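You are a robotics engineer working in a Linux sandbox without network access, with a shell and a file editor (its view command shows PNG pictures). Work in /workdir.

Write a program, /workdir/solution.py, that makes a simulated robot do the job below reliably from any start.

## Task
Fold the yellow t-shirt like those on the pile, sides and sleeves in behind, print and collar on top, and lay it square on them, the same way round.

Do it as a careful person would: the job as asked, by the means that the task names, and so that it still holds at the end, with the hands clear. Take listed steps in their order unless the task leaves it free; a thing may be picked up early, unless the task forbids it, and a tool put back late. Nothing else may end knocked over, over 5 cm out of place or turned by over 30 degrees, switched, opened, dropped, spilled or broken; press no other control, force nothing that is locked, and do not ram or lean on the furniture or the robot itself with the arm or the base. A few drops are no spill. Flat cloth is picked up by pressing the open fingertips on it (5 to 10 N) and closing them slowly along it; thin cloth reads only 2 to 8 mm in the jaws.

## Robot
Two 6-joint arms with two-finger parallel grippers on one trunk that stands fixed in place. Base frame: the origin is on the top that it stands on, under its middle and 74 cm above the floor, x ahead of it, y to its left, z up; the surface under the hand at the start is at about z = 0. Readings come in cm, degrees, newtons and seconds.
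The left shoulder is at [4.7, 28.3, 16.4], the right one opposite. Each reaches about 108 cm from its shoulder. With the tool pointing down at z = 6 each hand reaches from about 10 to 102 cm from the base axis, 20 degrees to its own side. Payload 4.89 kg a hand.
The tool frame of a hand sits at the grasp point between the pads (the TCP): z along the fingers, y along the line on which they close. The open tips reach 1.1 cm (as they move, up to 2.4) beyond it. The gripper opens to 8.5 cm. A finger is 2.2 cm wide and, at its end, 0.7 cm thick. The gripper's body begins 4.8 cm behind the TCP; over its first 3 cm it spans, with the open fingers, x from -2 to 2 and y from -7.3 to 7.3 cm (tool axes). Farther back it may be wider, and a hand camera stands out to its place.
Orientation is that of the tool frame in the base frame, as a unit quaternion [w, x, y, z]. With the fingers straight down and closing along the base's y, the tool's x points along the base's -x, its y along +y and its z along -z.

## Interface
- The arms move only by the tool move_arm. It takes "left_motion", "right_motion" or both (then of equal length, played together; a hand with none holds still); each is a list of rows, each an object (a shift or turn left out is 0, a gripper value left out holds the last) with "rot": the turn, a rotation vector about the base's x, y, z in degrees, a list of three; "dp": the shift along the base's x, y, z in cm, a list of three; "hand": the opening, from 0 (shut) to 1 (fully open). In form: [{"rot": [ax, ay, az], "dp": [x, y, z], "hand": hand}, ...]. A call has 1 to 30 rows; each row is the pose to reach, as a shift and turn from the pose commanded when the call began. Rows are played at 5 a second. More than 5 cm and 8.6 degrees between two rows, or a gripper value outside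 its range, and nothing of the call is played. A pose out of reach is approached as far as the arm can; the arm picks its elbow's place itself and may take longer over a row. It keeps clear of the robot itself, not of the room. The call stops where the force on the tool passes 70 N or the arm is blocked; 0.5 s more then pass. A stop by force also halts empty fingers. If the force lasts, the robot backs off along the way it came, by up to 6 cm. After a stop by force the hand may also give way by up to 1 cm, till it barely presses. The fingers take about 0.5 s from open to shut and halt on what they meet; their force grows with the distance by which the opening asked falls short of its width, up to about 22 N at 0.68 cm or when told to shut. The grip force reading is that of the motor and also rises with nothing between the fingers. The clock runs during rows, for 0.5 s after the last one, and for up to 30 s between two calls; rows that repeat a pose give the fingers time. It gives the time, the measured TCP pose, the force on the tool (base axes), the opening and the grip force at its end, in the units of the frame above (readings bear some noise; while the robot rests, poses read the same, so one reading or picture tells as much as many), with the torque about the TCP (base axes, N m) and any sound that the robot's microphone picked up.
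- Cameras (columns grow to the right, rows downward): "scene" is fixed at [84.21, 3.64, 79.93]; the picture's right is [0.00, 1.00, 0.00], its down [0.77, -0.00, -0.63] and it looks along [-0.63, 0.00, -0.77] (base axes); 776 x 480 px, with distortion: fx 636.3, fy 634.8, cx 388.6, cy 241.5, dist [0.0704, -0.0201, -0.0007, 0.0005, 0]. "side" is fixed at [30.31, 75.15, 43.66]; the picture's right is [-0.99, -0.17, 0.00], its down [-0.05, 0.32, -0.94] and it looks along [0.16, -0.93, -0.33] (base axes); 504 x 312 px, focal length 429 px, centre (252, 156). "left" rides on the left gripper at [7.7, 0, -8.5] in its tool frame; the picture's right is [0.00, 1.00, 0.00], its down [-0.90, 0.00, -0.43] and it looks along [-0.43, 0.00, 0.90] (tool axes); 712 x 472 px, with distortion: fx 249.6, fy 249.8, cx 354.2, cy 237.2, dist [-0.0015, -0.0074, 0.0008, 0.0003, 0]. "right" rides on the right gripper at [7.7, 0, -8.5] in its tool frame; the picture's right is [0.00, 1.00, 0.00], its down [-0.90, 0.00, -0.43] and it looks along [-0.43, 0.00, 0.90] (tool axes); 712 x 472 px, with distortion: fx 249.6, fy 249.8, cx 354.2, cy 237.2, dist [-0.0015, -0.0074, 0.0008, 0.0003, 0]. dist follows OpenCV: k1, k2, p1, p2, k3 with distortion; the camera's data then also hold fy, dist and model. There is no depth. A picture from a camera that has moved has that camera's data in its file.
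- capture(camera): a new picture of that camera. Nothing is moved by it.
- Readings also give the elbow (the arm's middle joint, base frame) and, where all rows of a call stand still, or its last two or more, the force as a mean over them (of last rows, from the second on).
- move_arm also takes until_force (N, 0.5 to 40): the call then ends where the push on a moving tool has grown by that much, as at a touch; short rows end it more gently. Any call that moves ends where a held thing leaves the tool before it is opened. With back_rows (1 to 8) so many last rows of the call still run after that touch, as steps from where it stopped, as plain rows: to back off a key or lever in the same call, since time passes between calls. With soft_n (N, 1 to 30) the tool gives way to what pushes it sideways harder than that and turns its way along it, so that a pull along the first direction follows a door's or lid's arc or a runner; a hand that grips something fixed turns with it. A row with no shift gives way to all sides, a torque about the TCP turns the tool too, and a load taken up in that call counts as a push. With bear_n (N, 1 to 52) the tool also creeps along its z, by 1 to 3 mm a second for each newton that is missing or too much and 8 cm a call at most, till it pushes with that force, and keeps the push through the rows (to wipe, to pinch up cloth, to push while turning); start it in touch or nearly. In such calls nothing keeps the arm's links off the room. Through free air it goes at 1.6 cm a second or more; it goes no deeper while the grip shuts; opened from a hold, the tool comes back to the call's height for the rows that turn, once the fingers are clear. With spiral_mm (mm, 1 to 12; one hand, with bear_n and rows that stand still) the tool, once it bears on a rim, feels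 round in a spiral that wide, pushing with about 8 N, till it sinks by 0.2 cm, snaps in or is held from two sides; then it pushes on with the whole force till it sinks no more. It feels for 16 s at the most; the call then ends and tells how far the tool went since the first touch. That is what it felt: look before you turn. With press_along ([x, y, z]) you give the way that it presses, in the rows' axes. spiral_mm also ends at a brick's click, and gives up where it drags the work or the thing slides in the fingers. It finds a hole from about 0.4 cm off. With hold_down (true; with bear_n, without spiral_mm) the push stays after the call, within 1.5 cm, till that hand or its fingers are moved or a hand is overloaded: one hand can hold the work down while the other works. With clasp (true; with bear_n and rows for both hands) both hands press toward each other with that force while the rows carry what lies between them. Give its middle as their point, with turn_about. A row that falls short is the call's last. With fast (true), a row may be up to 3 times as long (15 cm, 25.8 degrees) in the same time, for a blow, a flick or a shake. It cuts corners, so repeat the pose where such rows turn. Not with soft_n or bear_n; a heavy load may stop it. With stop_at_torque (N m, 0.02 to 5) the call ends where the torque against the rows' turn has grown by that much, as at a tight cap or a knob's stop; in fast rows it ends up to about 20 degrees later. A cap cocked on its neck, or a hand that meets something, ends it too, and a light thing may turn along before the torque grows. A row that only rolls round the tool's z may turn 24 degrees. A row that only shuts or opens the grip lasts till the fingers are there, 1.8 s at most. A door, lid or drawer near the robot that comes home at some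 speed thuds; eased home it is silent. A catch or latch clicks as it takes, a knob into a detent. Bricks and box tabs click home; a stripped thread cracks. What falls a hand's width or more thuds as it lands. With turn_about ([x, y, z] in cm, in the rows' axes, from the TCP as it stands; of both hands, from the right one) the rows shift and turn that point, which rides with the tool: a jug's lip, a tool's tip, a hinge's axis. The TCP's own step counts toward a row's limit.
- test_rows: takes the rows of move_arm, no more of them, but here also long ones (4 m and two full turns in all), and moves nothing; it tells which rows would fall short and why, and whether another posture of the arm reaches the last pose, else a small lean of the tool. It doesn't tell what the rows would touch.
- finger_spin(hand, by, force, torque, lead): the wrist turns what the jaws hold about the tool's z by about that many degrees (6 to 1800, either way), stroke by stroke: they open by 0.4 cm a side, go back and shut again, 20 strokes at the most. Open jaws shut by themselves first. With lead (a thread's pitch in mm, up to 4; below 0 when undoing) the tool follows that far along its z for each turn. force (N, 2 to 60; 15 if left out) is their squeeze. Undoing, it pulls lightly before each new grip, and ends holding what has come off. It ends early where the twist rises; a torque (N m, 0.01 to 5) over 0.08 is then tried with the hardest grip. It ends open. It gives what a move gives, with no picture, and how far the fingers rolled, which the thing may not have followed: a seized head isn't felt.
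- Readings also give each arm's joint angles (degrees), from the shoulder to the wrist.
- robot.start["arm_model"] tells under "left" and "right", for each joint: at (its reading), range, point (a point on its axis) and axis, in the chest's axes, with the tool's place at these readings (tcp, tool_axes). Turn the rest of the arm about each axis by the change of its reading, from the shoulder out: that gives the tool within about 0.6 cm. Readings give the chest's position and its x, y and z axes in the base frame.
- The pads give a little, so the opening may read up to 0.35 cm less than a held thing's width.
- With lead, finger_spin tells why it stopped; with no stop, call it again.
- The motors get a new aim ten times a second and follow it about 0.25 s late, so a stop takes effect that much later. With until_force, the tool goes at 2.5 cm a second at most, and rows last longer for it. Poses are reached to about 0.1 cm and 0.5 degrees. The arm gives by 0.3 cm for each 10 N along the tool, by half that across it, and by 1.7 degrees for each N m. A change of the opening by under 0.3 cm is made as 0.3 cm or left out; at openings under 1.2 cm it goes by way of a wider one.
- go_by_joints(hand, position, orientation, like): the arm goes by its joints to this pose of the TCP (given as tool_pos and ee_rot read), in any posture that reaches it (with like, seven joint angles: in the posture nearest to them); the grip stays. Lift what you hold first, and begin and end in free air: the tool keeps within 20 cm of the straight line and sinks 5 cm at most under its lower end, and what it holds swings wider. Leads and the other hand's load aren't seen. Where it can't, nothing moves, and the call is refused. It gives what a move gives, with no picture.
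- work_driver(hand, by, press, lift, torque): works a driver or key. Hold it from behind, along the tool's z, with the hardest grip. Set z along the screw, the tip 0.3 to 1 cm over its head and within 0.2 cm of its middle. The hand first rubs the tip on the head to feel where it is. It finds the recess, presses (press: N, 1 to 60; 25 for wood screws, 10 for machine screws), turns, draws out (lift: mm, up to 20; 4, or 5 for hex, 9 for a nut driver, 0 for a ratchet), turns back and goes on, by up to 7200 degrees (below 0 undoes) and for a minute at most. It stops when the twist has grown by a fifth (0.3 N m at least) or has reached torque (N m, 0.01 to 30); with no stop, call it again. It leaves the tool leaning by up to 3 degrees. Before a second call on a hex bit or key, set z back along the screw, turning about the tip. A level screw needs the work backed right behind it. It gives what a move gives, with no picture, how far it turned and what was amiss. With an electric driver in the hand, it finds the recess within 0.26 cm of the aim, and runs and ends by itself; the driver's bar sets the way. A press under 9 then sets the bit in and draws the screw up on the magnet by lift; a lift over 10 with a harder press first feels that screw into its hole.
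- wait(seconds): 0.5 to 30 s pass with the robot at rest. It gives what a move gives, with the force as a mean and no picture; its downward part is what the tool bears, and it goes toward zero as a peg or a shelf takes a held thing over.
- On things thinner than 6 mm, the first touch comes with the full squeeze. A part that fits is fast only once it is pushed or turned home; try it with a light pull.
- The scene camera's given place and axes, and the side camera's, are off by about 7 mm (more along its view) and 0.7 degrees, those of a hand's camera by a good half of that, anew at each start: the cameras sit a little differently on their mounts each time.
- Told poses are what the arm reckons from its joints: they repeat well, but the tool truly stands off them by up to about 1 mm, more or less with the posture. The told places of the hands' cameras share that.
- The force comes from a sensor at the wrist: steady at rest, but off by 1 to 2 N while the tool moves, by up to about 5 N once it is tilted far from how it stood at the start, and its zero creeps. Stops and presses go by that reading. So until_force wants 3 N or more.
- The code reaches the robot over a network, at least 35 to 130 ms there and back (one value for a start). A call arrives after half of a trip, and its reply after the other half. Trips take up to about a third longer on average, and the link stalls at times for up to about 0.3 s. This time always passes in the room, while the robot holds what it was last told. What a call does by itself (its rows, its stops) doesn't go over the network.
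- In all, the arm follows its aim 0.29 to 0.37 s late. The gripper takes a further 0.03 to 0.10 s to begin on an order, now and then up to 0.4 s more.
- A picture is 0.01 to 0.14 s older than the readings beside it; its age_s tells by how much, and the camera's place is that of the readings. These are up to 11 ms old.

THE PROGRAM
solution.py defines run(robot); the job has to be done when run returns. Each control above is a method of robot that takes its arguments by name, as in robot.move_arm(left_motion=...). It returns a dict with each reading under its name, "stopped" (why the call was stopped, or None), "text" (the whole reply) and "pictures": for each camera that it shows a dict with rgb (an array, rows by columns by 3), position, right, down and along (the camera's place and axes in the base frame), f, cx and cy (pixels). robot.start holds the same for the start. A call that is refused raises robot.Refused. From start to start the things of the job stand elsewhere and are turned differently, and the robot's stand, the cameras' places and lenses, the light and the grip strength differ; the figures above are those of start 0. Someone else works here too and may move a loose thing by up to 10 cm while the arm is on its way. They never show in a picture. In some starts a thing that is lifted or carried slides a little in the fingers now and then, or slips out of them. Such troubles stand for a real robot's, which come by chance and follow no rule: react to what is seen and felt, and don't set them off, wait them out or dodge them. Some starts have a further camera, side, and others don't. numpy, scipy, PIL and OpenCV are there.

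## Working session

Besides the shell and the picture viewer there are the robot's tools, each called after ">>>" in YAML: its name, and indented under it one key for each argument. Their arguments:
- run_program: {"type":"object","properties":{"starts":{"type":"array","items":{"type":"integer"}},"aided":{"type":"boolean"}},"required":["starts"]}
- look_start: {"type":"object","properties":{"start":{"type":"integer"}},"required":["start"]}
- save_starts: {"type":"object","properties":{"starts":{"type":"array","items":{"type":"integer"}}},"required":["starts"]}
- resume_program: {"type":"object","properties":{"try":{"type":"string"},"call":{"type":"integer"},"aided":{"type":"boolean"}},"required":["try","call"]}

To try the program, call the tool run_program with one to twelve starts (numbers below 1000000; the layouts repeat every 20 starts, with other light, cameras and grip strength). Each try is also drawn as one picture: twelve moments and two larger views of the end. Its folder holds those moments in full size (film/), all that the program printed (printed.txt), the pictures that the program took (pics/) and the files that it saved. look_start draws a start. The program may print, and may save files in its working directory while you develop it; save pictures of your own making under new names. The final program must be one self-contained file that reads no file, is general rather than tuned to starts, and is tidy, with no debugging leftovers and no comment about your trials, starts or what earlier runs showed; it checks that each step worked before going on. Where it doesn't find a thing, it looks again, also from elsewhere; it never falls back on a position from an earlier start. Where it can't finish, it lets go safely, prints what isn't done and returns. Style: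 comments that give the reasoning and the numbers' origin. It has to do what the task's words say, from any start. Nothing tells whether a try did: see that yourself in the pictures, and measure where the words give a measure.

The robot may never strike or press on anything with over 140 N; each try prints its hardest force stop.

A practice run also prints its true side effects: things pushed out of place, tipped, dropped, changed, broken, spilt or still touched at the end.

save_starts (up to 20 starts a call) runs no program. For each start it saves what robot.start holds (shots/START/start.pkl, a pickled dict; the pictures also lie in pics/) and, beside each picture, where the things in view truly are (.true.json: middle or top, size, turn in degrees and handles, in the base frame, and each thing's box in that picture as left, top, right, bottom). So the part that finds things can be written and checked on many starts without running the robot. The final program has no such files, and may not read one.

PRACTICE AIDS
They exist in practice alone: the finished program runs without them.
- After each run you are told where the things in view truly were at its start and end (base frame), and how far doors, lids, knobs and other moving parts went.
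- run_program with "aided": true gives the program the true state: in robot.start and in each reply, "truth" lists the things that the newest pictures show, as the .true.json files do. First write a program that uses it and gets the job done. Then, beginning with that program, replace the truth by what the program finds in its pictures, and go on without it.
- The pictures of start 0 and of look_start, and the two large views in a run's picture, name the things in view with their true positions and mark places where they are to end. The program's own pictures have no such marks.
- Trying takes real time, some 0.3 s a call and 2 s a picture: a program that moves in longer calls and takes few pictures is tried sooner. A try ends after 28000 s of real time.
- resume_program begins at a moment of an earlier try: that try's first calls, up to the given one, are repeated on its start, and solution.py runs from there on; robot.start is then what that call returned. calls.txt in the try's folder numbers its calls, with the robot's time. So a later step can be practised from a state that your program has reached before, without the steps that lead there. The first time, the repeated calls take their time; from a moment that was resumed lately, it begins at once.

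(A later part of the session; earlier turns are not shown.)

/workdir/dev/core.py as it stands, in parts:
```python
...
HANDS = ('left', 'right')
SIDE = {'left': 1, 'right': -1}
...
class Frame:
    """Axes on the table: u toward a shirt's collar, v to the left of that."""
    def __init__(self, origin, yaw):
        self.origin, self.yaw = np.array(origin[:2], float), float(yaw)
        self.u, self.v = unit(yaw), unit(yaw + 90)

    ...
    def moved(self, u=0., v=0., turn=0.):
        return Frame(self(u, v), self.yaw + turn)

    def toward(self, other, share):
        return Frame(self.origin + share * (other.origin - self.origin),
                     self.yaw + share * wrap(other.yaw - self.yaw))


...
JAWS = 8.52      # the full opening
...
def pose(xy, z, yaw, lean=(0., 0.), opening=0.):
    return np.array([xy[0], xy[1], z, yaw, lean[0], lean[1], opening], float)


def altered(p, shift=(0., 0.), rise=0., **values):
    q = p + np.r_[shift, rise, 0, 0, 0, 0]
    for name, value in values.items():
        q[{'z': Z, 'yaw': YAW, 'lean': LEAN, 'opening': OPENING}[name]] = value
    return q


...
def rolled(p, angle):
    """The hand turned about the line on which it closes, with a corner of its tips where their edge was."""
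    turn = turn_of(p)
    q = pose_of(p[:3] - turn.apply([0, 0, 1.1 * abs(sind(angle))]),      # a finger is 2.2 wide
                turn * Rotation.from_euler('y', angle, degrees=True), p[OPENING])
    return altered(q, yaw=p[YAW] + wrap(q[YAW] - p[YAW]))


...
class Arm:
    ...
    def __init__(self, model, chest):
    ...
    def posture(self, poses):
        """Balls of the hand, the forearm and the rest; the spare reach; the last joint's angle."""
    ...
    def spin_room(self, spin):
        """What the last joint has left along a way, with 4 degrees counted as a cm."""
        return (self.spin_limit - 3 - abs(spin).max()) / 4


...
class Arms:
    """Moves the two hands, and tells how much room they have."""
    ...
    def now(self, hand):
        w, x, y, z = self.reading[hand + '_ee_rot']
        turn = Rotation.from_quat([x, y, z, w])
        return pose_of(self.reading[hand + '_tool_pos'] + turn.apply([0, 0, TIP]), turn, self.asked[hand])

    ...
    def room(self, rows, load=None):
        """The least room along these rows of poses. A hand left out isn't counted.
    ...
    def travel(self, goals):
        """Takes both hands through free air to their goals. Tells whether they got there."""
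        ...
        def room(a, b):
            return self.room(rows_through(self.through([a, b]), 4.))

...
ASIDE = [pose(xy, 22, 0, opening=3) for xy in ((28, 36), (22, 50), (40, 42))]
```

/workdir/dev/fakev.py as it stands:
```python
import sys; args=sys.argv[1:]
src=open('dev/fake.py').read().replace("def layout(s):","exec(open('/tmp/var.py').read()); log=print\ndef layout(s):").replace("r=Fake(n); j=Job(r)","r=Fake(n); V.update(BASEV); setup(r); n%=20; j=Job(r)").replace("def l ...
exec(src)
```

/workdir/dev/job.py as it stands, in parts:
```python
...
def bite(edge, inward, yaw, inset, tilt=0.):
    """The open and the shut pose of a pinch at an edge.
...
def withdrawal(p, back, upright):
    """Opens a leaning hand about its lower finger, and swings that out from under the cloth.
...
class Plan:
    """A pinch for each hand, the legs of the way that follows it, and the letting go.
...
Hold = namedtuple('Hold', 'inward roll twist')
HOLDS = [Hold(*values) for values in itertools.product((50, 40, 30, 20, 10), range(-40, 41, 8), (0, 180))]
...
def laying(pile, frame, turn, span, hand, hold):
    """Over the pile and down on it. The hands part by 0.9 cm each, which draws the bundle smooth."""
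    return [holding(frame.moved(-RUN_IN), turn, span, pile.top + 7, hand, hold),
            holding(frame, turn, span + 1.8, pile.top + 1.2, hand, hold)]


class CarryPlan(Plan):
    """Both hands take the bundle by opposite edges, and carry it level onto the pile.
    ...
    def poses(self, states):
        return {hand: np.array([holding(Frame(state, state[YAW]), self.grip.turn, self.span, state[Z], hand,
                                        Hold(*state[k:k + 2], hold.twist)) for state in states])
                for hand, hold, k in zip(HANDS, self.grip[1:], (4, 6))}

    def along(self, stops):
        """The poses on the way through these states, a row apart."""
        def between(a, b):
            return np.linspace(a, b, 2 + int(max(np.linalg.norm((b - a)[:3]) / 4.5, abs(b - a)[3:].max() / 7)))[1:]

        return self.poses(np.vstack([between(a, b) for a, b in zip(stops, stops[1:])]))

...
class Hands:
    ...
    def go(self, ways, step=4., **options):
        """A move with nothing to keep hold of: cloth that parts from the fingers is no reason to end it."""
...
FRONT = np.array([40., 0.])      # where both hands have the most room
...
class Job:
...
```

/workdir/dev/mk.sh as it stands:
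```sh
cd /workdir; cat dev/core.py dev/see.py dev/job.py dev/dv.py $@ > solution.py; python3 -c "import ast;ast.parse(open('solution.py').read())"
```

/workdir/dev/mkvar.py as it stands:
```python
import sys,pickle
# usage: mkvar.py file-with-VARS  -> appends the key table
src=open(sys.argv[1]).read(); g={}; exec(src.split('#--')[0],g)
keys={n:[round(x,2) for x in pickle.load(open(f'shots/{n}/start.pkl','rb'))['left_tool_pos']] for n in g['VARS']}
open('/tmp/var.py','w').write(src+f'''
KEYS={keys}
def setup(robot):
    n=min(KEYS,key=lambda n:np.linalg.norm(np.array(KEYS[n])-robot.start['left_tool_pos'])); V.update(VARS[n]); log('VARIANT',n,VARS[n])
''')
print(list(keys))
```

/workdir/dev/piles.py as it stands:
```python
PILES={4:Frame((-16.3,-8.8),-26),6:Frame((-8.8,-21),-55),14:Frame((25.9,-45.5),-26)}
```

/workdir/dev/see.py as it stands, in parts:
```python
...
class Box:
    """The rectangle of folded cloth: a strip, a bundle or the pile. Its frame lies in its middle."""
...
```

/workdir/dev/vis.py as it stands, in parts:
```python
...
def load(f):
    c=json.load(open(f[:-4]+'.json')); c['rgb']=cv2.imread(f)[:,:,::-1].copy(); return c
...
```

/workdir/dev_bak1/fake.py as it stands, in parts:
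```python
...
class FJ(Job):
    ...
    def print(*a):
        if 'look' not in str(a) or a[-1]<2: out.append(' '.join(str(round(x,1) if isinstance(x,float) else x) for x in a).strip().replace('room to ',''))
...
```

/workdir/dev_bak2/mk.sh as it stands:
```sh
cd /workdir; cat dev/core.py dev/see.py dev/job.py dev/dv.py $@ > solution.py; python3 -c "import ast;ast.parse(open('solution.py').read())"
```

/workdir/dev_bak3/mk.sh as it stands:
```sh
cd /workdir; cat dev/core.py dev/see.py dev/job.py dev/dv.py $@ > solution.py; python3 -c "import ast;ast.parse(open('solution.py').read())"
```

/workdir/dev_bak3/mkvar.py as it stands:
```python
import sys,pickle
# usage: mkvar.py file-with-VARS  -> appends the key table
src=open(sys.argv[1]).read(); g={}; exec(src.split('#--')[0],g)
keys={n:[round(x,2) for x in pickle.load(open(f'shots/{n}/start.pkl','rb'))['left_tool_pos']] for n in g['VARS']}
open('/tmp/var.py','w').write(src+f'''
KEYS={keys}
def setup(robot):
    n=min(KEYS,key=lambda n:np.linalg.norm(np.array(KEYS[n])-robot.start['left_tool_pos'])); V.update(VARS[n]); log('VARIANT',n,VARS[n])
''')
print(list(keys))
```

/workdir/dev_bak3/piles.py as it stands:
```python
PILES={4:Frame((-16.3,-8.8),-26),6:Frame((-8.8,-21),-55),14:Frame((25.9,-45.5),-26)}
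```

View /workdir/pics/m.png

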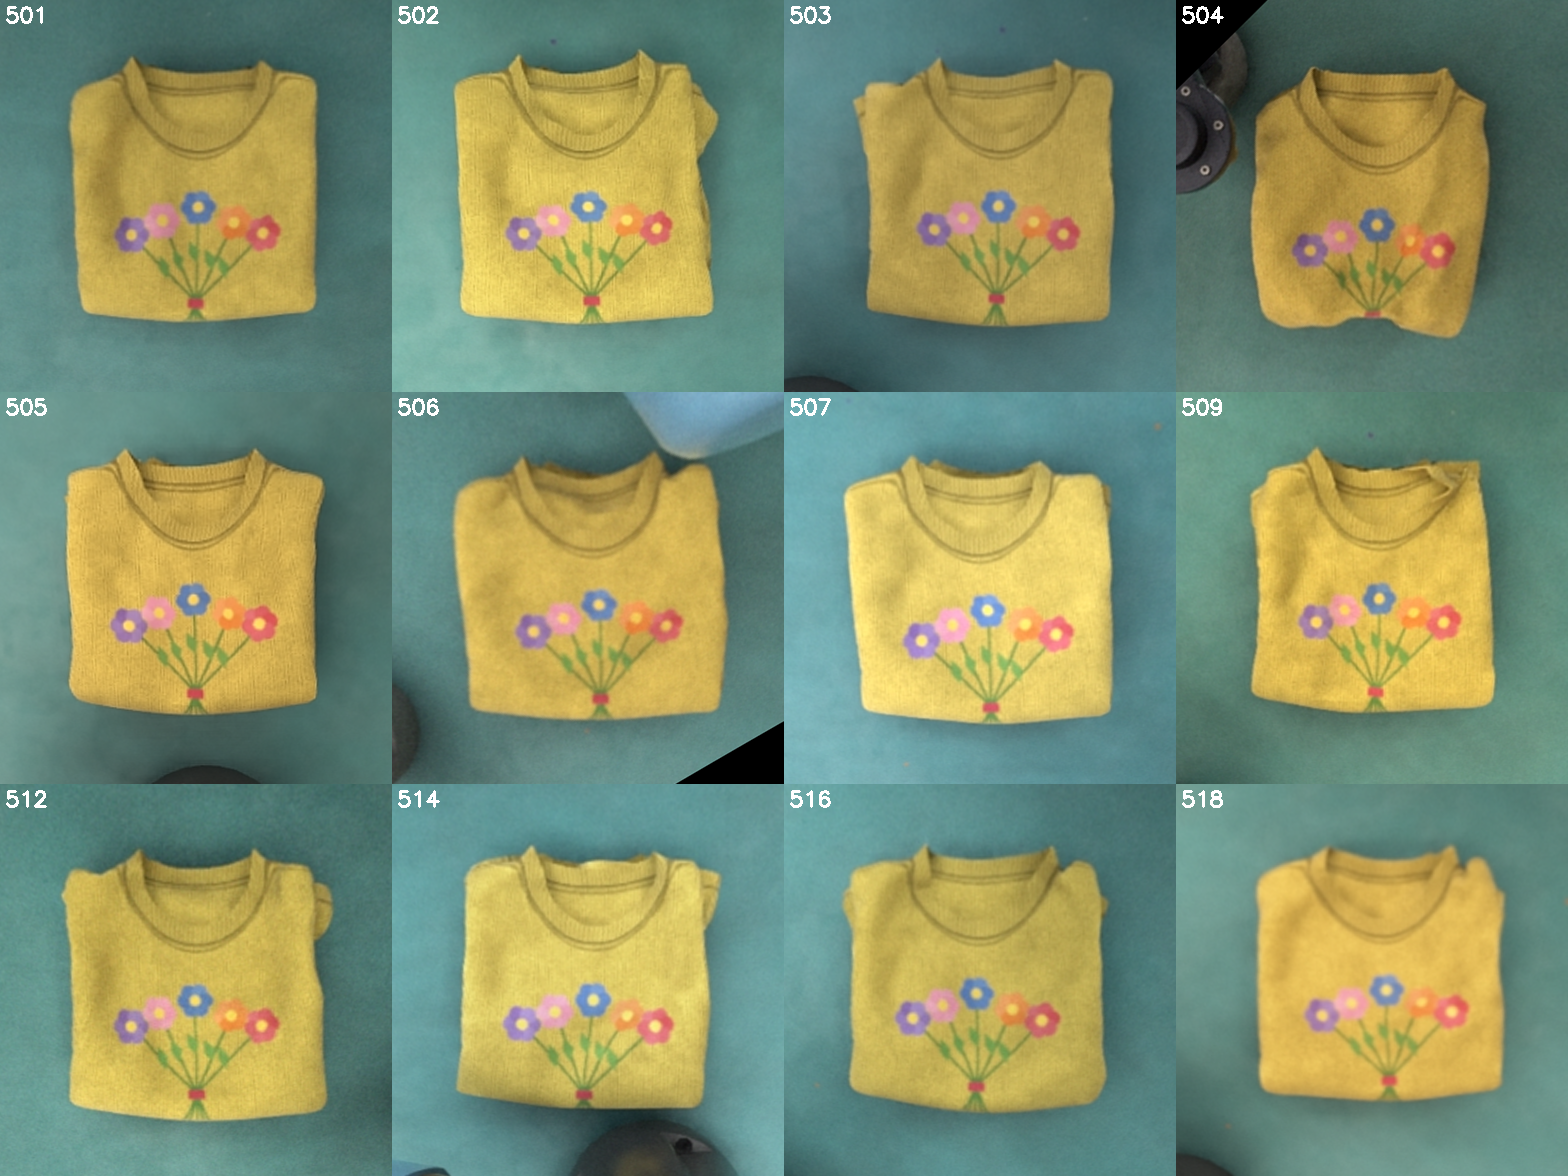

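```bash
cd /workdir; ls runs/042_start504/film | tr '\n' ' '; tail -16 runs/042_start504/log.txt | cut -c1-190; tail -18 runs/042_start504/calls.txt | cut -c1-100
```

```text
00_0s.png 01_15s.png 02_85s.png 03_121s.png 04_135s.png 05_152s.png 06_210s.png 07_245s.png 08_281s.png 09_314s.png 10_373s.png 11_398s.png [357.5] travel | l [28.  36.1 22.  -0.1] F[-0.4 -0.1  0.2] w2.97 | r [44.6 18.6 24.1 34. ] F[-0.7 -0.2 -0.3] w8.51
   SEE turned_shirt [41.16 15.92] 396.22 17.97 17.35 0.26 0.97 1.0
   grip -90 (40, 0, 0) (40, 0, 180)
[366.7] travel | l [ 47.   20.1   6.8 -53.5] F[ 0.6 -2.9  1.6] w5.96 | r [ 35.4  11.7   6.8 126.3] F[0.8 2.3 0.5] w5.76
   allowed 1.41
[369.6] press | l [ 46.9  20.2   2.4 -53.5] F[ 0.2 -3.   2. ] w5.96 | r [ 35.4  11.7   2.4 126.3] F[0.7 2.2 0. ] w5.76
[370.7] press | l [ 47.   20.2   1.4 -53.9] F[ 2.2 -1.6  5.8] w6.05 | r [ 35.3  11.7   1.3 126.4] F[-0.5  1.   4.5] w5.83
[373.5] pinch | l [ 45.4  19.    0.6 -54. ] F[ 1.8 -0.8  9.2] w0.55 | r [ 37.1  12.9   0.5 126.1] F[-1.3 -0.1  9.9] w0.48
[375.2] handle | l [ 45.2  19.   10.9 -53.6] F[ 0.  -3.3  1.1] w0.55 | r [ 37.   12.9  10.8 126.1] F[1.  1.6 0.6] w0.48
[385.4] handle | l [ -13.8  -10.2   11.1 -116.5] F[ 0.7 -1.8  0.3] w0.55 | r [-23.2  -5.6  11.1  63.9] F[ 1.1 -0.1  0.1] w0.48
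[388.2] handle | l [ -11.2  -11.7    5.3 -116.6] F[-1.2 -0.9  1.7] w0.55 | r [-22.   -6.3   5.4  63.1] F[ 2.4 -0.8  1.7] w0.48
[390.9] let_go | l [  -7.1  -13.7   13.1 -116.5] F[ 0.5 -1.3  0.1] w2.84 | r [-26.   -4.3  13.2  63.2] F[ 1.  -0.1  0.2] w2.88
[396.3] travel | l [28.  35.9 22.   0.1] F[-0.2 -0.2 -0.1] w2.84 | r [ -22.3  -10.9   24.1 -161.7] F[-0.6  0.9  0.4] w8.51
   SEE shirt_on_the_pile [-16.77  -8.85] -28.75 18.17 16.42 0.29 0.94 1.0
PRINT The shirt lies folded on the pile.
real 1560.05 cpu 143.72
127 366.9 s test_rows
128 368.0 s wait
129 368.1 s capture
130 368.3 s capture
131 369.6 s move_arm
132 370.7 s move_arm
133 373.5 s move_arm
134 375.2 s move_arm
135 380.3 s move_arm
136 385.4 s move_arm
137 386.6 s wait
138 386.7 s capture
139 386.9 s capture
140 388.2 s move_arm
141 390.9 s move_arm
142 396.3 s move_arm
143 397.4 s wait
144 397.5 s capture
```

View /workdir/runs/042_start504/film.png

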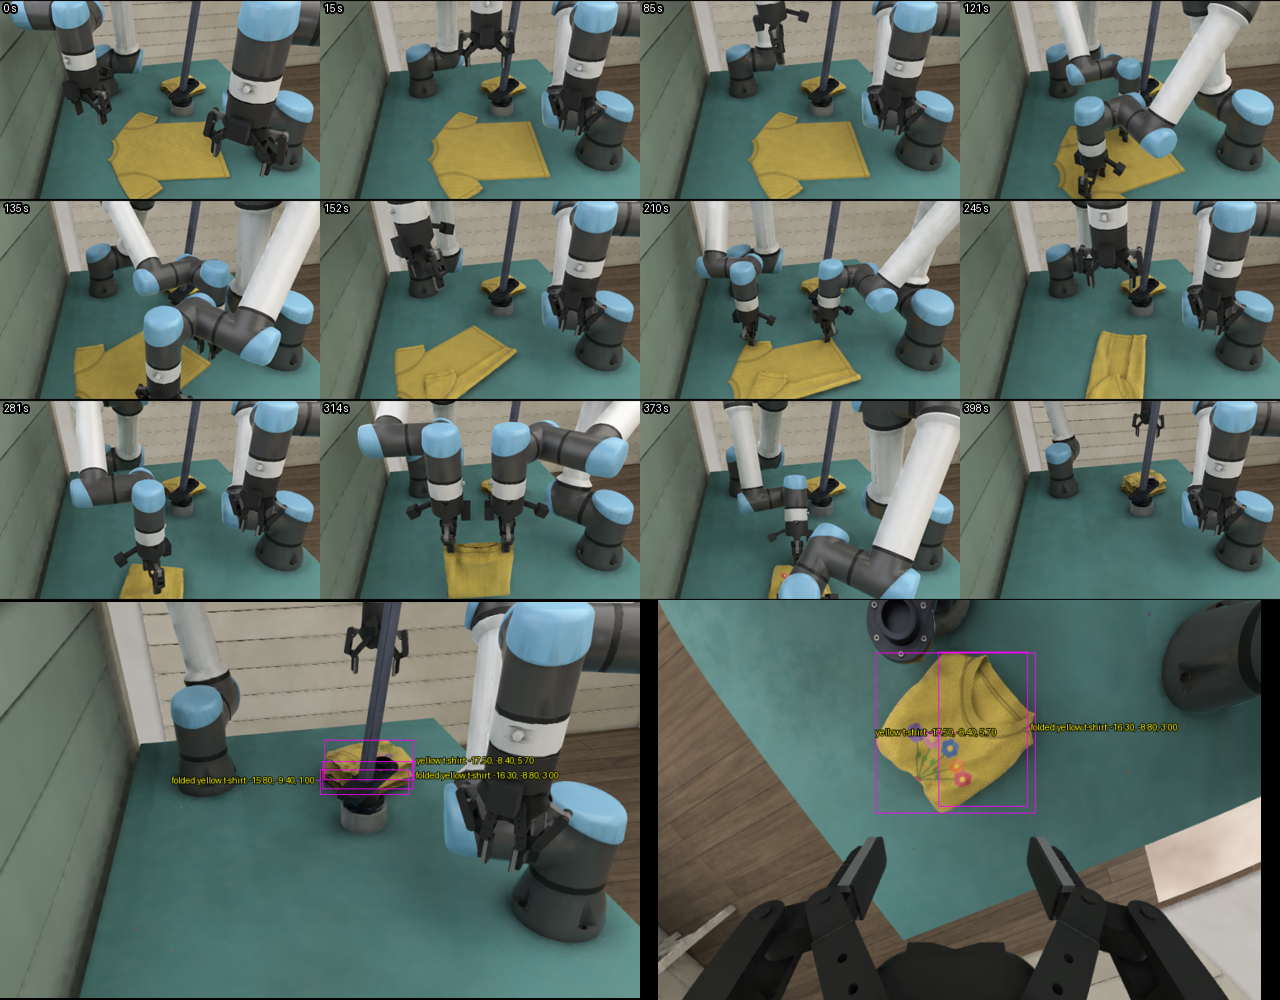

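```bash
cd /workdir; cat dev/fake.py | head -50; cat > dev/m2.py <<'EOF'
import pickle,sys
for f in ('core','see','job'): exec(open(f'dev/{f}.py').read())
class R: start=pickle.load(open('shots/4/start.pkl','rb'))
A=Arms(R); b=Box.__new__(Box); b.frame,b.length,b.width,b.top=Frame((-16.5,-8.8),-27),18.,16.4,4.1; A.pile=b
for hand in HANDS:
  for du in (0,-1.2,-2.4):
    res=[]
    for inw,roll,tw in itertools.product((55,50,40,30,20,10,0),range(-56,57,8),(0,180)):
        h=Hold(inw,roll,tw); over,laid=laying(b,b.frame.moved(du),0,17.5,hand,h); way=np.vstack([over,laid,withdrawal(laid,4.,False)[-4:]])
        spin=A.arm[hand].posture(np.linspace(altered(way[0],FRONT-b.frame.origin),way[0],9))[4]
        res.append((round(A.room({hand:way}),1),round(A.room({hand:way[:2]}),1),round(A.arm[hand].spin_room(spin),1),tuple(h)))
    res.sort(reverse=True); print(hand,du,*[(float(a),float(b_),float(c),d) for a,b_,c,d in res[:7]])
EOF
python3 dev/m2.py
```

```text
import sys,pickle,json,glob,time,traceback,os
for f in ('core','see','job'): exec(open(f'dev/{f}.py').read())
np.set_printoptions(precision=1,suppress=True,linewidth=200,legacy='1.25')
exec(open('dev/piles.py').read())
def layout(s):
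    th={}
    for f in glob.glob(f'shots/{s}/pics/*.true.json'):
        for o in json.load(open(f))['things']: th[(o['name'],round(o['centre'][2]))]=o
    sh=[o for k,o in th.items() if k[0]=='yellow t-shirt'][0]
    c=np.array(sh['own_corners'])[:,:2]; hem=(c[0]+c[1])/2
    ps=sorted([o for k,o in th.items() if k[0].startswith('folded')],key=lambda o:o['centre'][2])
    pot=[o['centre'] for k,o in th.items() if 'pot' in k[0]]
    return Frame(hem,heading(np.array(sh['neck'][:2])-hem)).moved(20), (Frame(ps[-1]['centre'],ps[-1]['yaw']+90) if ps else PILES[s]), pot
class Fake:
    Refused=KeyError
    def __init__(s,n): s.start=pickle.load(open(f'shots/{n}/start.pkl','rb')); s.r=dict(s.start,stopped=None); s.rows=0; s.potgap=99
    def move_arm(s,**k):
        s.r=dict(s.r)
        for h in HANDS:
            m=k.get(h+'_motion')
            if m:
                assert len(m)<=30
                dp=np.array([[0,0,0]]+[r['dp'] for r in m]); R=Rotation.from_rotvec([[0,0,0]]+[r['rot'] for r in m],degrees=True)
                assert np.linalg.norm(np.diff(dp,axis=0),axis=1).max()<5 and np.degrees((R[1:]*R[:-1].inv()).magnitude()).max()<8.6
                w,x,y,z=s.r[h+'_ee_rot']; q=(R[-1]*Rotation.from_quat([x,y,z,w])).as_quat()
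                s.r[h+'_ee_rot']=list(q[[3,0,1,2]]); s.r[h+'_tool_pos']=list(s.r[h+'_tool_pos']+dp[-1]); s.r[h+'_grip_width']=max(0.7,m[-1]['hand']*JAWS); n=len(m)
                s.r[h+'_ft_force']=[0,0,k.get('bear_n',0)]
        s.rows+=n+3; return s.r
    def wait(s,seconds): return s.r
    def capture(s,camera): return s.start
    def test_rows(s,**k): return {'text':''}
def box(f,l,w,top):
    b=Box.__new__(Box); b.frame,b.length,b.width,b.top=f,l,w,top; b.stray=0; b.fill=1; return b
class FE(Eyes):
    def keep(s,p): return p
    def find_shirt(s): return s.F
    def calibrate(s,f): s.see_shirt(f,turn=-90); s.see_shirt(f,turn=90); return f
    def find_pile(s,shirt): return s.see_box(s.P,PILE)
    def moved_away(s,c): return False
    def see_shirt(s,f,fold=None,turn=0): s.look_down(f.origin,f.yaw+turn,46.); return Shirt(f,fold)
    def see_box(s,f,form,other=None):
        s.look_down(f.origin,wrap(2*f.yaw)/2,max(36,form.longest+4)); return box(f,*{STRIP:(38,17.5),BUNDLE:(19.8,17.8),TURNED:(18,17.5)}.get(form,(18.05,16.4)),form.top)
def mk(n,noise=0):
    r=Fake(n); j=Job(r); e=j.eyes; e.F,e.P,j.pot=layout(n); j.r=r
    g=np.random.default_rng(noise)
    if noise: e.P=e.P.moved(*g.normal(0,[.4,.4,1])); e.F=e.F.moved(*g.normal(0,[.4,.4,1]))
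    sys.path.insert(0,'dev')
    d=sorted(glob.glob(f'runs/019_start{n}')+glob.glob(f'runs/02[23]_start{n}'))[-1]
    for f in sorted(glob.glob(d+'/pics/*_right.png'))[:7]:
        p=json.load(open(f[:-3]+'json')); p['rgb']=cv2.imread(f)[...,::-1].copy(); p['gains']=e.gains['right']; e.keep(p)
left 0 (0.8, 1.4, 17.2, (0, -56, 0)) (0.8, 1.3, 18.7, (0, -48, 0)) (-0.2, 0.1, 17.3, (55, -56, 0)) (-0.2, 0.1, 7.7, (55, 56, 180)) (-0.3, 0.8, 17.1, (50, -56, 0)) (-0.3, 0.8, 6.6, (50, 56, 180)) (-0.6, 0.5, 18.8, (55, -48, 0))
left -1.2 (1.5, 2.0, 16.7, (0, -56, 0)) (1.4, 1.9, 18.2, (0, -48, 0)) (0.8, 1.4, 16.4, (50, -56, 0)) (0.8, 1.4, 6.4, (50, 56, 180)) (0.5, 1.3, 18.3, (55, -48, 0)) (0.5, 1.3, 4.7, (55, 48, 180)) (0.5, 0.5, 16.6, (55, -56, 0))
left -2.4 (2.2, 2.7, 16.1, (0, -56, 0)) (2.2, 2.6, 17.7, (0, -48, 0)) (1.9, 2.2, 15.6, (50, -56, 0)) (1.9, 2.2, 6.2, (50, 56, 180)) (1.6, 1.6, 17.8, (55, -48, 0)) (1.6, 1.6, 4.4, (55, 48, 180)) (1.5, 2.2, 15.4, (40, -56, 0))
right 0 (13.1, 13.1, 18.2, (50, 40, 180)) (13.1, 13.1, 17.6, (55, 32, 180)) (13.0, 13.0, 17.4, (50, 32, 180)) (13.0, 13.0, 16.6, (55, 24, 180)) (12.9, 12.9, 18.8, (40, 48, 180)) (12.9, 12.9, 18.0, (40, 40, 180)) (12.9, 12.9, 16.3, (50, 24, 180))
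right -1.2 (13.4, 13.4, 18.6, (50, 40, 180)) (13.4, 13.4, 17.7, (50, 32, 180)) (13.3, 13.3, 19.3, (40, 48, 180)) (13.3, 13.3, 18.4, (40, 40, 180)) (13.3, 13.3, 17.9, (55, 32, 180)) (13.3, 13.3, 17.0, (55, 24, 180)) (13.3, 13.3, 16.7, (50, 24, 180))
right -2.4 (13.8, 13.8, 18.1, (50, 32, 180)) (13.7, 13.7, 19.8, (40, 48, 180)) (13.7, 13.7, 18.8, (40, 40, 180)) (13.7, 13.7, 17.3, (55, 24, 180)) (13.7, 13.7, 17.1, (50, 24, 180)) (13.6, 13.6, 19.0, (50, 40, 180)) (13.6, 13.6, 17.8, (40, 32, 180))
```

>>> save_starts:
  starts: [24,64,84,104,124,144,164]

```text
shots/24: start.pkl, pics/000_scene.true.json, pics/000_right.true.json, pics/000_left.true.json, pics/000_side.true.json
shots/64: start.pkl, pics/000_scene.true.json, pics/000_right.true.json, pics/000_left.true.json, pics/000_side.true.json
shots/84: start.pkl, pics/000_scene.true.json, pics/000_right.true.json, pics/000_left.true.json, pics/000_side.true.json
shots/104: start.pkl, pics/000_scene.true.json, pics/000_right.true.json, pics/000_left.true.json, pics/000_side.true.json
shots/124: start.pkl, pics/000_scene.true.json, pics/000_right.true.json, pics/000_left.true.json, pics/000_side.true.json
shots/144: start.pkl, pics/000_scene.true.json, pics/000_right.true.json, pics/000_left.true.json, pics/000_side.true.json
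shots/164: start.pkl, pics/000_scene.true.json, pics/000_right.true.json, pics/000_left.true.json, pics/000_side.true.json
```

```bash
cd /workdir; cat > dev/v3.py <<'EOF'
V=dict(wide=0,hl=1.2,hr=1.2,zig=0,pat=0,bite=4.,part=1.8,runin=2.2,low=1.2)
VARS={4:dict(wide=1,hl=0,hr=0),44:dict(wide=1,hl=-1.2,hr=1.2),304:dict(wide=1,hl=-0.5,hr=-0.5,runin=0),324:dict(wide=1,hl=0,hr=1.2,runin=1.2),
      344:dict(pat=1),24:dict(pat=2,runin=0),64:dict(zig=1.5,runin=0),84:dict(bite=3.,runin=0),104:dict(part=3.,runin=0),124:dict(zig=2.5,bite=3.3,runin=0),
      144:dict(runin=0,low=0.4,part=2.4),164:dict(runin=0,bite=5.)}
#--
def holding(frame, turn, span, z, hand, hold):
    frame = frame.moved(0 if turn else V['h'+hand[0]], turn=turn)
    return rolled(pose(frame(0, SIDE[hand] * (span / 2 - V['bite'] + 0.2)), z, frame.yaw + hold.twist,
                       -SIDE[hand] * hold.inward * frame.v), hold.roll)
def laying(pile, frame, turn, span, hand, hold):
    return [holding(frame.moved(-V['runin']), turn, span, pile.top + 7, hand, hold),
            holding(frame, turn, span + V['part'], pile.top + V['low'], hand, hold)]
def _init(self, frame, bundle, pile, grip):
        self.grip, self.span = grip, bundle.length if grip.turn else bundle.width
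        goal = frame.toward(pile.frame, 1)
        self.ends = [np.r_[frame.origin, pile.top + 7, frame.yaw, 40, grip.left.roll, 40, grip.right.roll],
                     np.r_[goal(-V['runin'],0), pile.top + 7, goal.yaw, grip.left[:2], grip.right[:2]]]
        holds = dict(zip(HANDS, grip[1:])); bites={}
        for hand, hold in holds.items():
            edges = frame.moved(0 if grip.turn else V['h'+hand[0]], turn=grip.turn)
            bites[hand]=[rolled(p, hold.roll) for p in bite(edges(0, SIDE[hand] * self.span / 2), -SIDE[hand] * edges.v, edges.yaw + hold.twist, V['bite'], 35)]
        lay = {hand: laying(pile, goal, grip.turn, self.span, hand, hold)[1:] for hand, hold in holds.items()}
        if V['zig']: lay = {hand: [altered(l[0],s*V['zig']*goal.v,z) for s,z in ((1,4.5),(-1,3.),(0.8,1.8),(-0.4,0.9))]+l for hand,l in lay.items()}
        Plan.__init__(self, bites, [self.poses(self.ends[:1]), self.along(self.ends), lay], thickness=0.3, step=2.5, upright=False)
CarryPlan.__init__=_init
_grip=Job.grip
def grip(self,b,need):
    if V['wide']: HOLDS[:]=[Hold(*v) for v in itertools.product((50, 40, 30), range(-56, 57, 8), (0, 180))]
    return _grip(self,b,need)
Job.grip=grip
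_faults=Job.faults
def faults(self):
    r=_faults(self)
    if V['pat']:
        F=self.arms.pile.frame; H=self.hands; A=self.arms
        ps=[pose(F.origin,7.5,F.yaw+(90 if V['pat']==1 else 0)+t,opening=JAWS if V['pat']==1 else 5.5) for t in (0,-180)]
        p=max(ps,key=lambda p:A.room({'right':p})); A.travel({'left':ASIDE[0],'right':altered(p,z=10)})
        H.go({'right':[altered(p,z=4.6)]},2.); b=dict(bear_n=6,press_along=[0,0,-1]); H.go({'right':[altered(p,z=4.6)]*4},**b)
        if V['pat']==2: H.go({'right':[altered(A.now('right'),opening=o) for o in (6,6.5,7,7.5,7.5,7.5)]},**b)
        H.go({'right':altered(A.now('right'),z=13)}); r=_faults(self)
    return r
Job.faults=faults
EOF
sleep 20; python3 dev/mkvar.py dev/v3.py; sh dev/mk.sh /tmp/var.py; OMP_NUM_THREADS=1 timeout 550 sh -c "python3 dev/fakev.py 4 > /tmp/a.txt 2>&1 & python3 dev/fakev.py 44 >/tmp/b.txt 2>&1; wait"; cat /tmp/a.txt /tmp/b.txt | cut -c1-260
```

```text
[4, 44, 304, 324, 344, 24, 64, 84, 104, 124, 144, 164]
VARIANT 4 {'wide': 1, 'hl': 0, 'hr': 0}
4 [24.9  7.2] -53 | slide3 none | slide1 [39.  6.] -13 | 3.0 | slide2 [27.  3.] -61 | 2.1 | 0.7 | slide2 [24. 15.] -134 | 1.8 | grip 0 (50, -56, 0) (40, 0, 0) | TROUBLE there is no free way for the arms | pot 20 rows 851 cpu 141
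VARIANT 44 {'wide': 1, 'hl': -1.2, 'hr': 1.2}
44 [24.9  7.2] -53 | slide3 none | slide1 [39.  3.] -13 | 3.9 | slide2 none | slide1 [33.  6.] -53 | 2.8 | slide1 [36. 12.] 27 | 2.4 | slide2 [27.  9.] -126 | 0.7 | grip 0 (50, -24, 0) (40, -8, 0) | TROUBLE there is no free way for the arms | pot 15 rows 920 c
```

```bash
cd /workdir; python3 - <<'EOF'
s=open('dev/v3.py').read()
s=s.replace("VARS={4:dict(wide=1,hl=0,hr=0),44:dict(wide=1,hl=-1.2,hr=1.2),304:dict(wide=1,hl=-0.5,hr=-0.5,runin=0),324:dict(wide=1,hl=0,hr=1.2,runin=1.2),",
"VARS={4:dict(runin=0),44:dict(runin=0,bite=3.2,part=2.6,pat=1),304:dict(runin=0,zig=1.5,part=2.6,low=0.6),0:dict(pat=1),")
open('dev/v3.py','w').write(s)
EOF
python3 dev/mkvar.py dev/v3.py; sh dev/mk.sh /tmp/var.py
```

```text
[4, 44, 304, 0, 344, 24, 64, 84, 104, 124, 144, 164]
```

>>> run_program:
  starts: [4,44,304,0,344,24,64,84,104,124,144,164]
  aided: true

```text
start 4: the program ran to its end; ended at 334 s after 132 calls; force stops 0; side effects: none; picture: runs/044_start4/film.png
truly, at the start (base frame, cm): yellow t-shirt middle [25.2, 6.8, 0.2], its own corners (two of the hem, then the upper outer ends) [[0.8, 14.1, 0.2], [24.8, 32.3, 0.3], [49.6, 12.7, 0.3], [12.9, -15.1, 0.3]], the middle of its top edge [36.0, -7.5, 0.2], 100% lying open; silk primula pot middle [82.6, 20.4, 6.5], turned -135.0 degrees
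truly, at the end (base frame, cm): yellow t-shirt middle [-17.8, -9.4, 5.5], its own corners (two of the hem, then the upper outer ends) [[-8.7, -12.5, 5.1], [-14.4, -19.2, 4.8], [-14.1, -5.1, 6.1], [-17.8, -12.9, 4.7]], the middle of its top edge [-9.4, -14.2, 5.4], 26% lying open; folded yellow t-shirt middle [-16.3, -8.8, 3.0], turned -116.0 degrees; folded yellow t-shirt middle [-15.8, -9.4, 1.0], turned -118.0 degrees
The shirt lies folded on the pile.

start 44: the program ran to its end; ended at 499 s after 170 calls; force stops 0; side effects: none; picture: runs/044_start44/film.png
truly, at the start (base frame, cm): yellow t-shirt middle [25.2, 6.8, 0.2], its own corners (two of the hem, then the upper outer ends) [[0.8, 14.1, 0.2], [24.8, 32.3, 0.3], [49.6, 12.7, 0.3], [12.9, -15.1, 0.3]], the middle of its top edge [36.0, -7.5, 0.2], 100% lying open; silk primula pot middle [82.6, 20.4, 6.5], turned -135.0 degrees
truly, at the end (base frame, cm): yellow t-shirt middle [-16.5, -9.2, 5.7], its own corners (two of the hem, then the upper outer ends) [[-5.9, -8.9, 5.4], [-11.2, -20.7, 3.8], [-12.4, -7.3, 6.3], [-15.5, -13.5, 6.1]], the middle of its top edge [-8.5, -13.5, 6.3], 25% lying open; folded yellow t-shirt middle [-16.3, -8.8, 3.0], turned -116.0 degrees; folded yellow t-shirt middle [-15.8, -9.4, 1.0], turned -118.0 degrees
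The shirt lies folded on the pile.

start 304: the program ran to its end; ended at 325 s after 130 calls; force stops 0; side effects: none; picture: runs/044_start304/film.png
truly, at the start (base frame, cm): yellow t-shirt middle [25.2, 6.8, 0.2], its own corners (two of the hem, then the upper outer ends) [[0.8, 14.1, 0.2], [24.8, 32.3, 0.3], [49.6, 12.7, 0.3], [12.9, -15.1, 0.3]], the middle of its top edge [36.0, -7.5, 0.2], 100% lying open; silk primula pot middle [82.6, 20.4, 6.5], turned -135.0 degrees
truly, at the end (base frame, cm): yellow t-shirt middle [-17.0, -8.8, 5.5], its own corners (two of the hem, then the upper outer ends) [[-7.3, -8.7, 5.3], [-10.9, -16.3, 5.5], [-12.8, -5.8, 5.6], [-16.0, -12.0, 5.2]], the middle of its top edge [-9.6, -13.1, 5.1], 25% lying open; folded yellow t-shirt middle [-16.3, -8.8, 3.0], turned -116.0 degrees; folded yellow t-shirt middle [-15.8, -9.4, 1.0], turned -118.0 degrees
The shirt lies folded on the pile.

start 0: the program ran to its end; ended at 186 s after 109 calls; force stops 0; side effects: none; picture: runs/044_start0/film.png
truly, at the start (base frame, cm): yellow t-shirt middle [39.6, 5.7, 0.2], its own corners (two of the hem, then the upper outer ends) [[22.8, -13.4, 0.2], [16.3, 16.0, 0.3], [44.5, 30.4, 0.3], [54.4, -14.6, 0.3]], the middle of its top edge [57.2, 9.6, 0.2], 100% lying open; folded yellow t-shirt middle [42.8, -33.2, 3.0], turned -118.0 degrees; folded yellow t-shirt middle [42.5, -34.0, 1.0], turned -121.0 degrees; silk primula pot middle [74.0, 52.8, 6.5], turned -90.0 degrees
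truly, at the end (base frame, cm): yellow t-shirt middle [42.1, -32.6, 5.4], its own corners (two of the hem, then the upper outer ends) [[51.7, -33.5, 5.0], [48.0, -40.0, 5.0], [45.8, -30.0, 6.0], [43.0, -36.8, 5.5]], the middle of its top edge [50.0, -37.7, 4.9], 27% lying open; folded yellow t-shirt middle [42.8, -33.2, 3.0], turned -118.0 degrees; folded yellow t-shirt middle [42.5, -34.0, 1.0], turned -121.0 degrees
The shirt lies folded on the pile.

start 344: the program ran to its end; ended at 401 s after 151 calls; force stops 0; side effects: none; picture: runs/044_start344/film.png
truly, at the start (base frame, cm): yellow t-shirt middle [25.2, 6.8, 0.2], its own corners (two of the hem, then the upper outer ends) [[0.8, 14.1, 0.2], [24.8, 32.3, 0.3], [49.6, 12.7, 0.3], [12.9, -15.1, 0.3]], the middle of its top edge [36.0, -7.5, 0.2], 100% lying open; silk primula pot middle [82.6, 20.4, 6.5], turned -135.0 degrees
truly, at the end (base frame, cm): yellow t-shirt middle [-17.5, -8.5, 5.7], its own corners (two of the hem, then the upper outer ends) [[-7.5, -8.4, 5.9], [-12.0, -17.3, 5.6], [-13.4, -7.6, 6.2], [-16.3, -13.1, 5.7]], the middle of its top edge [-9.0, -12.9, 5.9], 25% lying open; folded yellow t-shirt middle [-16.3, -8.8, 3.0], turned -116.0 degrees; folded yellow t-shirt middle [-15.8, -9.4, 1.0], turned -118.0 degrees
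The shirt lies folded on the pile.

start 24: the program ran to its end; ended at 391 s after 154 calls; force stops 0; side effects: none; picture: runs/044_start24/film.png
truly, at the start (base frame, cm): yellow t-shirt middle [25.2, 6.8, 0.2], its own corners (two of the hem, then the upper outer ends) [[0.8, 14.1, 0.2], [24.8, 32.3, 0.3], [49.6, 12.7, 0.3], [12.9, -15.1, 0.3]], the middle of its top edge [36.0, -7.5, 0.2], 100% lying open
truly, at the end (base frame, cm): yellow t-shirt middle [-16.8, -8.6, 5.6], its own corners (two of the hem, then the upper outer ends) [[-7.1, -8.8, 6.2], [-11.5, -16.8, 6.1], [-13.3, -5.5, 5.9], [-16.3, -13.2, 5.4]], the middle of its top edge [-9.0, -12.9, 6.2], 25% lying open; folded yellow t-shirt middle [-16.3, -8.8, 3.0], turned -116.0 degrees; folded yellow t-shirt middle [-15.8, -9.4, 1.0], turned -118.0 degrees
The shirt lies folded on the pile.

start 64: the program ran to its end; ended at 420 s after 169 calls; force stops 0; side effects: none; picture: runs/044_start64/film.png
truly, at the start (base frame, cm): yellow t-shirt middle [25.2, 6.8, 0.2], its own corners (two of the hem, then the upper outer ends) [[0.8, 14.1, 0.2], [24.8, 32.3, 0.3], [49.6, 12.7, 0.3], [12.9, -15.1, 0.3]], the middle of its top edge [36.0, -7.5, 0.2], 100% lying open
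truly, at the end (base frame, cm): yellow t-shirt middle [-17.0, -8.7, 5.8], its own corners (two of the hem, then the upper outer ends) [[-5.3, -8.0, 4.0], [-10.9, -15.9, 5.2], [-13.4, -5.3, 7.3], [-15.1, -13.0, 5.9]], the middle of its top edge [-10.2, -13.1, 5.9], 24% lying open; folded yellow t-shirt middle [-16.3, -8.8, 3.0], turned -116.0 degrees; folded yellow t-shirt middle [-15.8, -9.4, 1.0], turned -118.0 degrees
The shirt lies folded on the pile.

start 84: the program ran to its end; ended at 402 s after 161 calls; force stops 0; side effects: none; picture: runs/044_start84/film.png
truly, at the start (base frame, cm): yellow t-shirt middle [25.2, 6.8, 0.2], its own corners (two of the hem, then the upper outer ends) [[0.8, 14.1, 0.2], [24.8, 32.3, 0.3], [49.6, 12.7, 0.3], [12.9, -15.1, 0.3]], the middle of its top edge [36.0, -7.5, 0.2], 100% lying open
truly, at the end (base frame, cm): yellow t-shirt middle [-16.5, -8.4, 5.7], its own corners (two of the hem, then the upper outer ends) [[-7.3, -9.3, 5.9], [-11.2, -18.7, 4.7], [-13.3, -6.3, 5.6], [-15.6, -11.8, 6.6]], the middle of its top edge [-9.0, -13.3, 5.6], 24% lying open; folded yellow t-shirt middle [-16.3, -8.8, 3.0], turned -116.0 degrees; folded yellow t-shirt middle [-15.8, -9.4, 1.0], turned -118.0 degrees
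The shirt lies folded on the pile.

start 104: the program ran to its end; ended at 418 s after 144 calls; force stops 0; side effects: none; picture: runs/044_start104/film.png
truly, at the start (base frame, cm): yellow t-shirt middle [25.2, 6.8, 0.2], its own corners (two of the hem, then the upper outer ends) [[0.8, 14.1, 0.2], [24.8, 32.3, 0.3], [49.6, 12.7, 0.3], [12.9, -15.1, 0.3]], the middle of its top edge [36.0, -7.5, 0.2], 100% lying open; silk primula pot middle [82.6, 20.4, 6.5], turned -135.0 degrees
truly, at the end (base frame, cm): yellow t-shirt middle [-17.3, -8.6, 5.6], its own corners (two of the hem, then the upper outer ends) [[-7.7, -9.6, 7.3], [-9.0, -15.3, 6.1], [-16.4, -4.0, 6.8], [-16.9, -13.5, 5.8]], the middle of its top edge [-10.7, -13.3, 6.4], 24% lying open; folded yellow t-shirt middle [-16.3, -8.8, 3.0], turned -116.0 degrees; folded yellow t-shirt middle [-15.8, -9.4, 1.0], turned -118.0 degrees
The shirt lies folded on the pile.

start 124: the program ran to its end; ended at 353 s after 144 calls; force stops 0; side effects: none; picture: runs/044_start124/film.png
truly, at the start (base frame, cm): yellow t-shirt middle [25.2, 6.8, 0.2], its own corners (two of the hem, then the upper outer ends) [[0.8, 14.1, 0.2], [24.8, 32.3, 0.3], [49.6, 12.7, 0.3], [12.9, -15.1, 0.3]], the middle of its top edge [36.0, -7.5, 0.2], 100% lying open
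truly, at the end (base frame, cm): yellow t-shirt middle [-16.8, -8.8, 5.7], its own corners (two of the hem, then the upper outer ends) [[-6.1, -9.9, 5.5], [-11.5, -16.0, 6.7], [-14.6, -6.3, 6.0], [-15.4, -12.8, 6.1]], the middle of its top edge [-9.5, -12.7, 6.7], 25% lying open; folded yellow t-shirt middle [-16.3, -8.8, 3.0], turned -116.0 degrees; folded yellow t-shirt middle [-15.8, -9.4, 1.0], turned -118.0 degrees
The shirt lies folded on the pile.

start 144: the program ran to its end; ended at 333 s after 146 calls; force stops 0; side effects: none; picture: runs/044_start144/film.png
truly, at the start (base frame, cm): yellow t-shirt middle [25.2, 6.8, 0.2], its own corners (two of the hem, then the upper outer ends) [[0.8, 14.1, 0.2], [24.8, 32.3, 0.3], [49.6, 12.7, 0.3], [12.9, -15.1, 0.3]], the middle of its top edge [36.0, -7.5, 0.2], 100% lying open
truly, at the end (base frame, cm): yellow t-shirt middle [-16.8, -8.7, 5.4], its own corners (two of the hem, then the upper outer ends) [[-6.9, -8.7, 5.3], [-9.7, -16.0, 5.6], [-13.5, -4.8, 5.7], [-15.4, -13.6, 5.1]], the middle of its top edge [-9.7, -11.9, 6.7], 24% lying open; folded yellow t-shirt middle [-16.4, -8.7, 3.0], turned -116.0 degrees; folded yellow t-shirt middle [-16.0, -9.3, 1.0], turned -118.0 degrees
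The shirt lies folded on the pile.

start 164: the program ran to its end; ended at 338 s after 130 calls; force stops 0; side effects: none; picture: runs/044_start164/film.png
truly, at the start (base frame, cm): yellow t-shirt middle [25.2, 6.8, 0.2], its own corners (two of the hem, then the upper outer ends) [[0.8, 14.1, 0.2], [24.8, 32.3, 0.3], [49.6, 12.7, 0.3], [12.9, -15.1, 0.3]], the middle of its top edge [36.0, -7.5, 0.2], 100% lying open; silk primula pot middle [82.6, 20.4, 6.5], turned -135.0 degrees
truly, at the end (base frame, cm): yellow t-shirt middle [-16.8, -8.7, 5.7], its own corners (two of the hem, then the upper outer ends) [[-8.2, -9.7, 5.4], [-10.3, -15.3, 6.5], [-13.3, -5.0, 5.8], [-15.4, -13.2, 5.6]], the middle of its top edge [-10.0, -11.7, 5.4], 24% lying open; folded yellow t-shirt middle [-16.3, -8.8, 3.0], turned -116.0 degrees; folded yellow t-shirt middle [-15.8, -9.4, 1.0], turned -118.0 degrees
The shirt lies folded on the pile.
```

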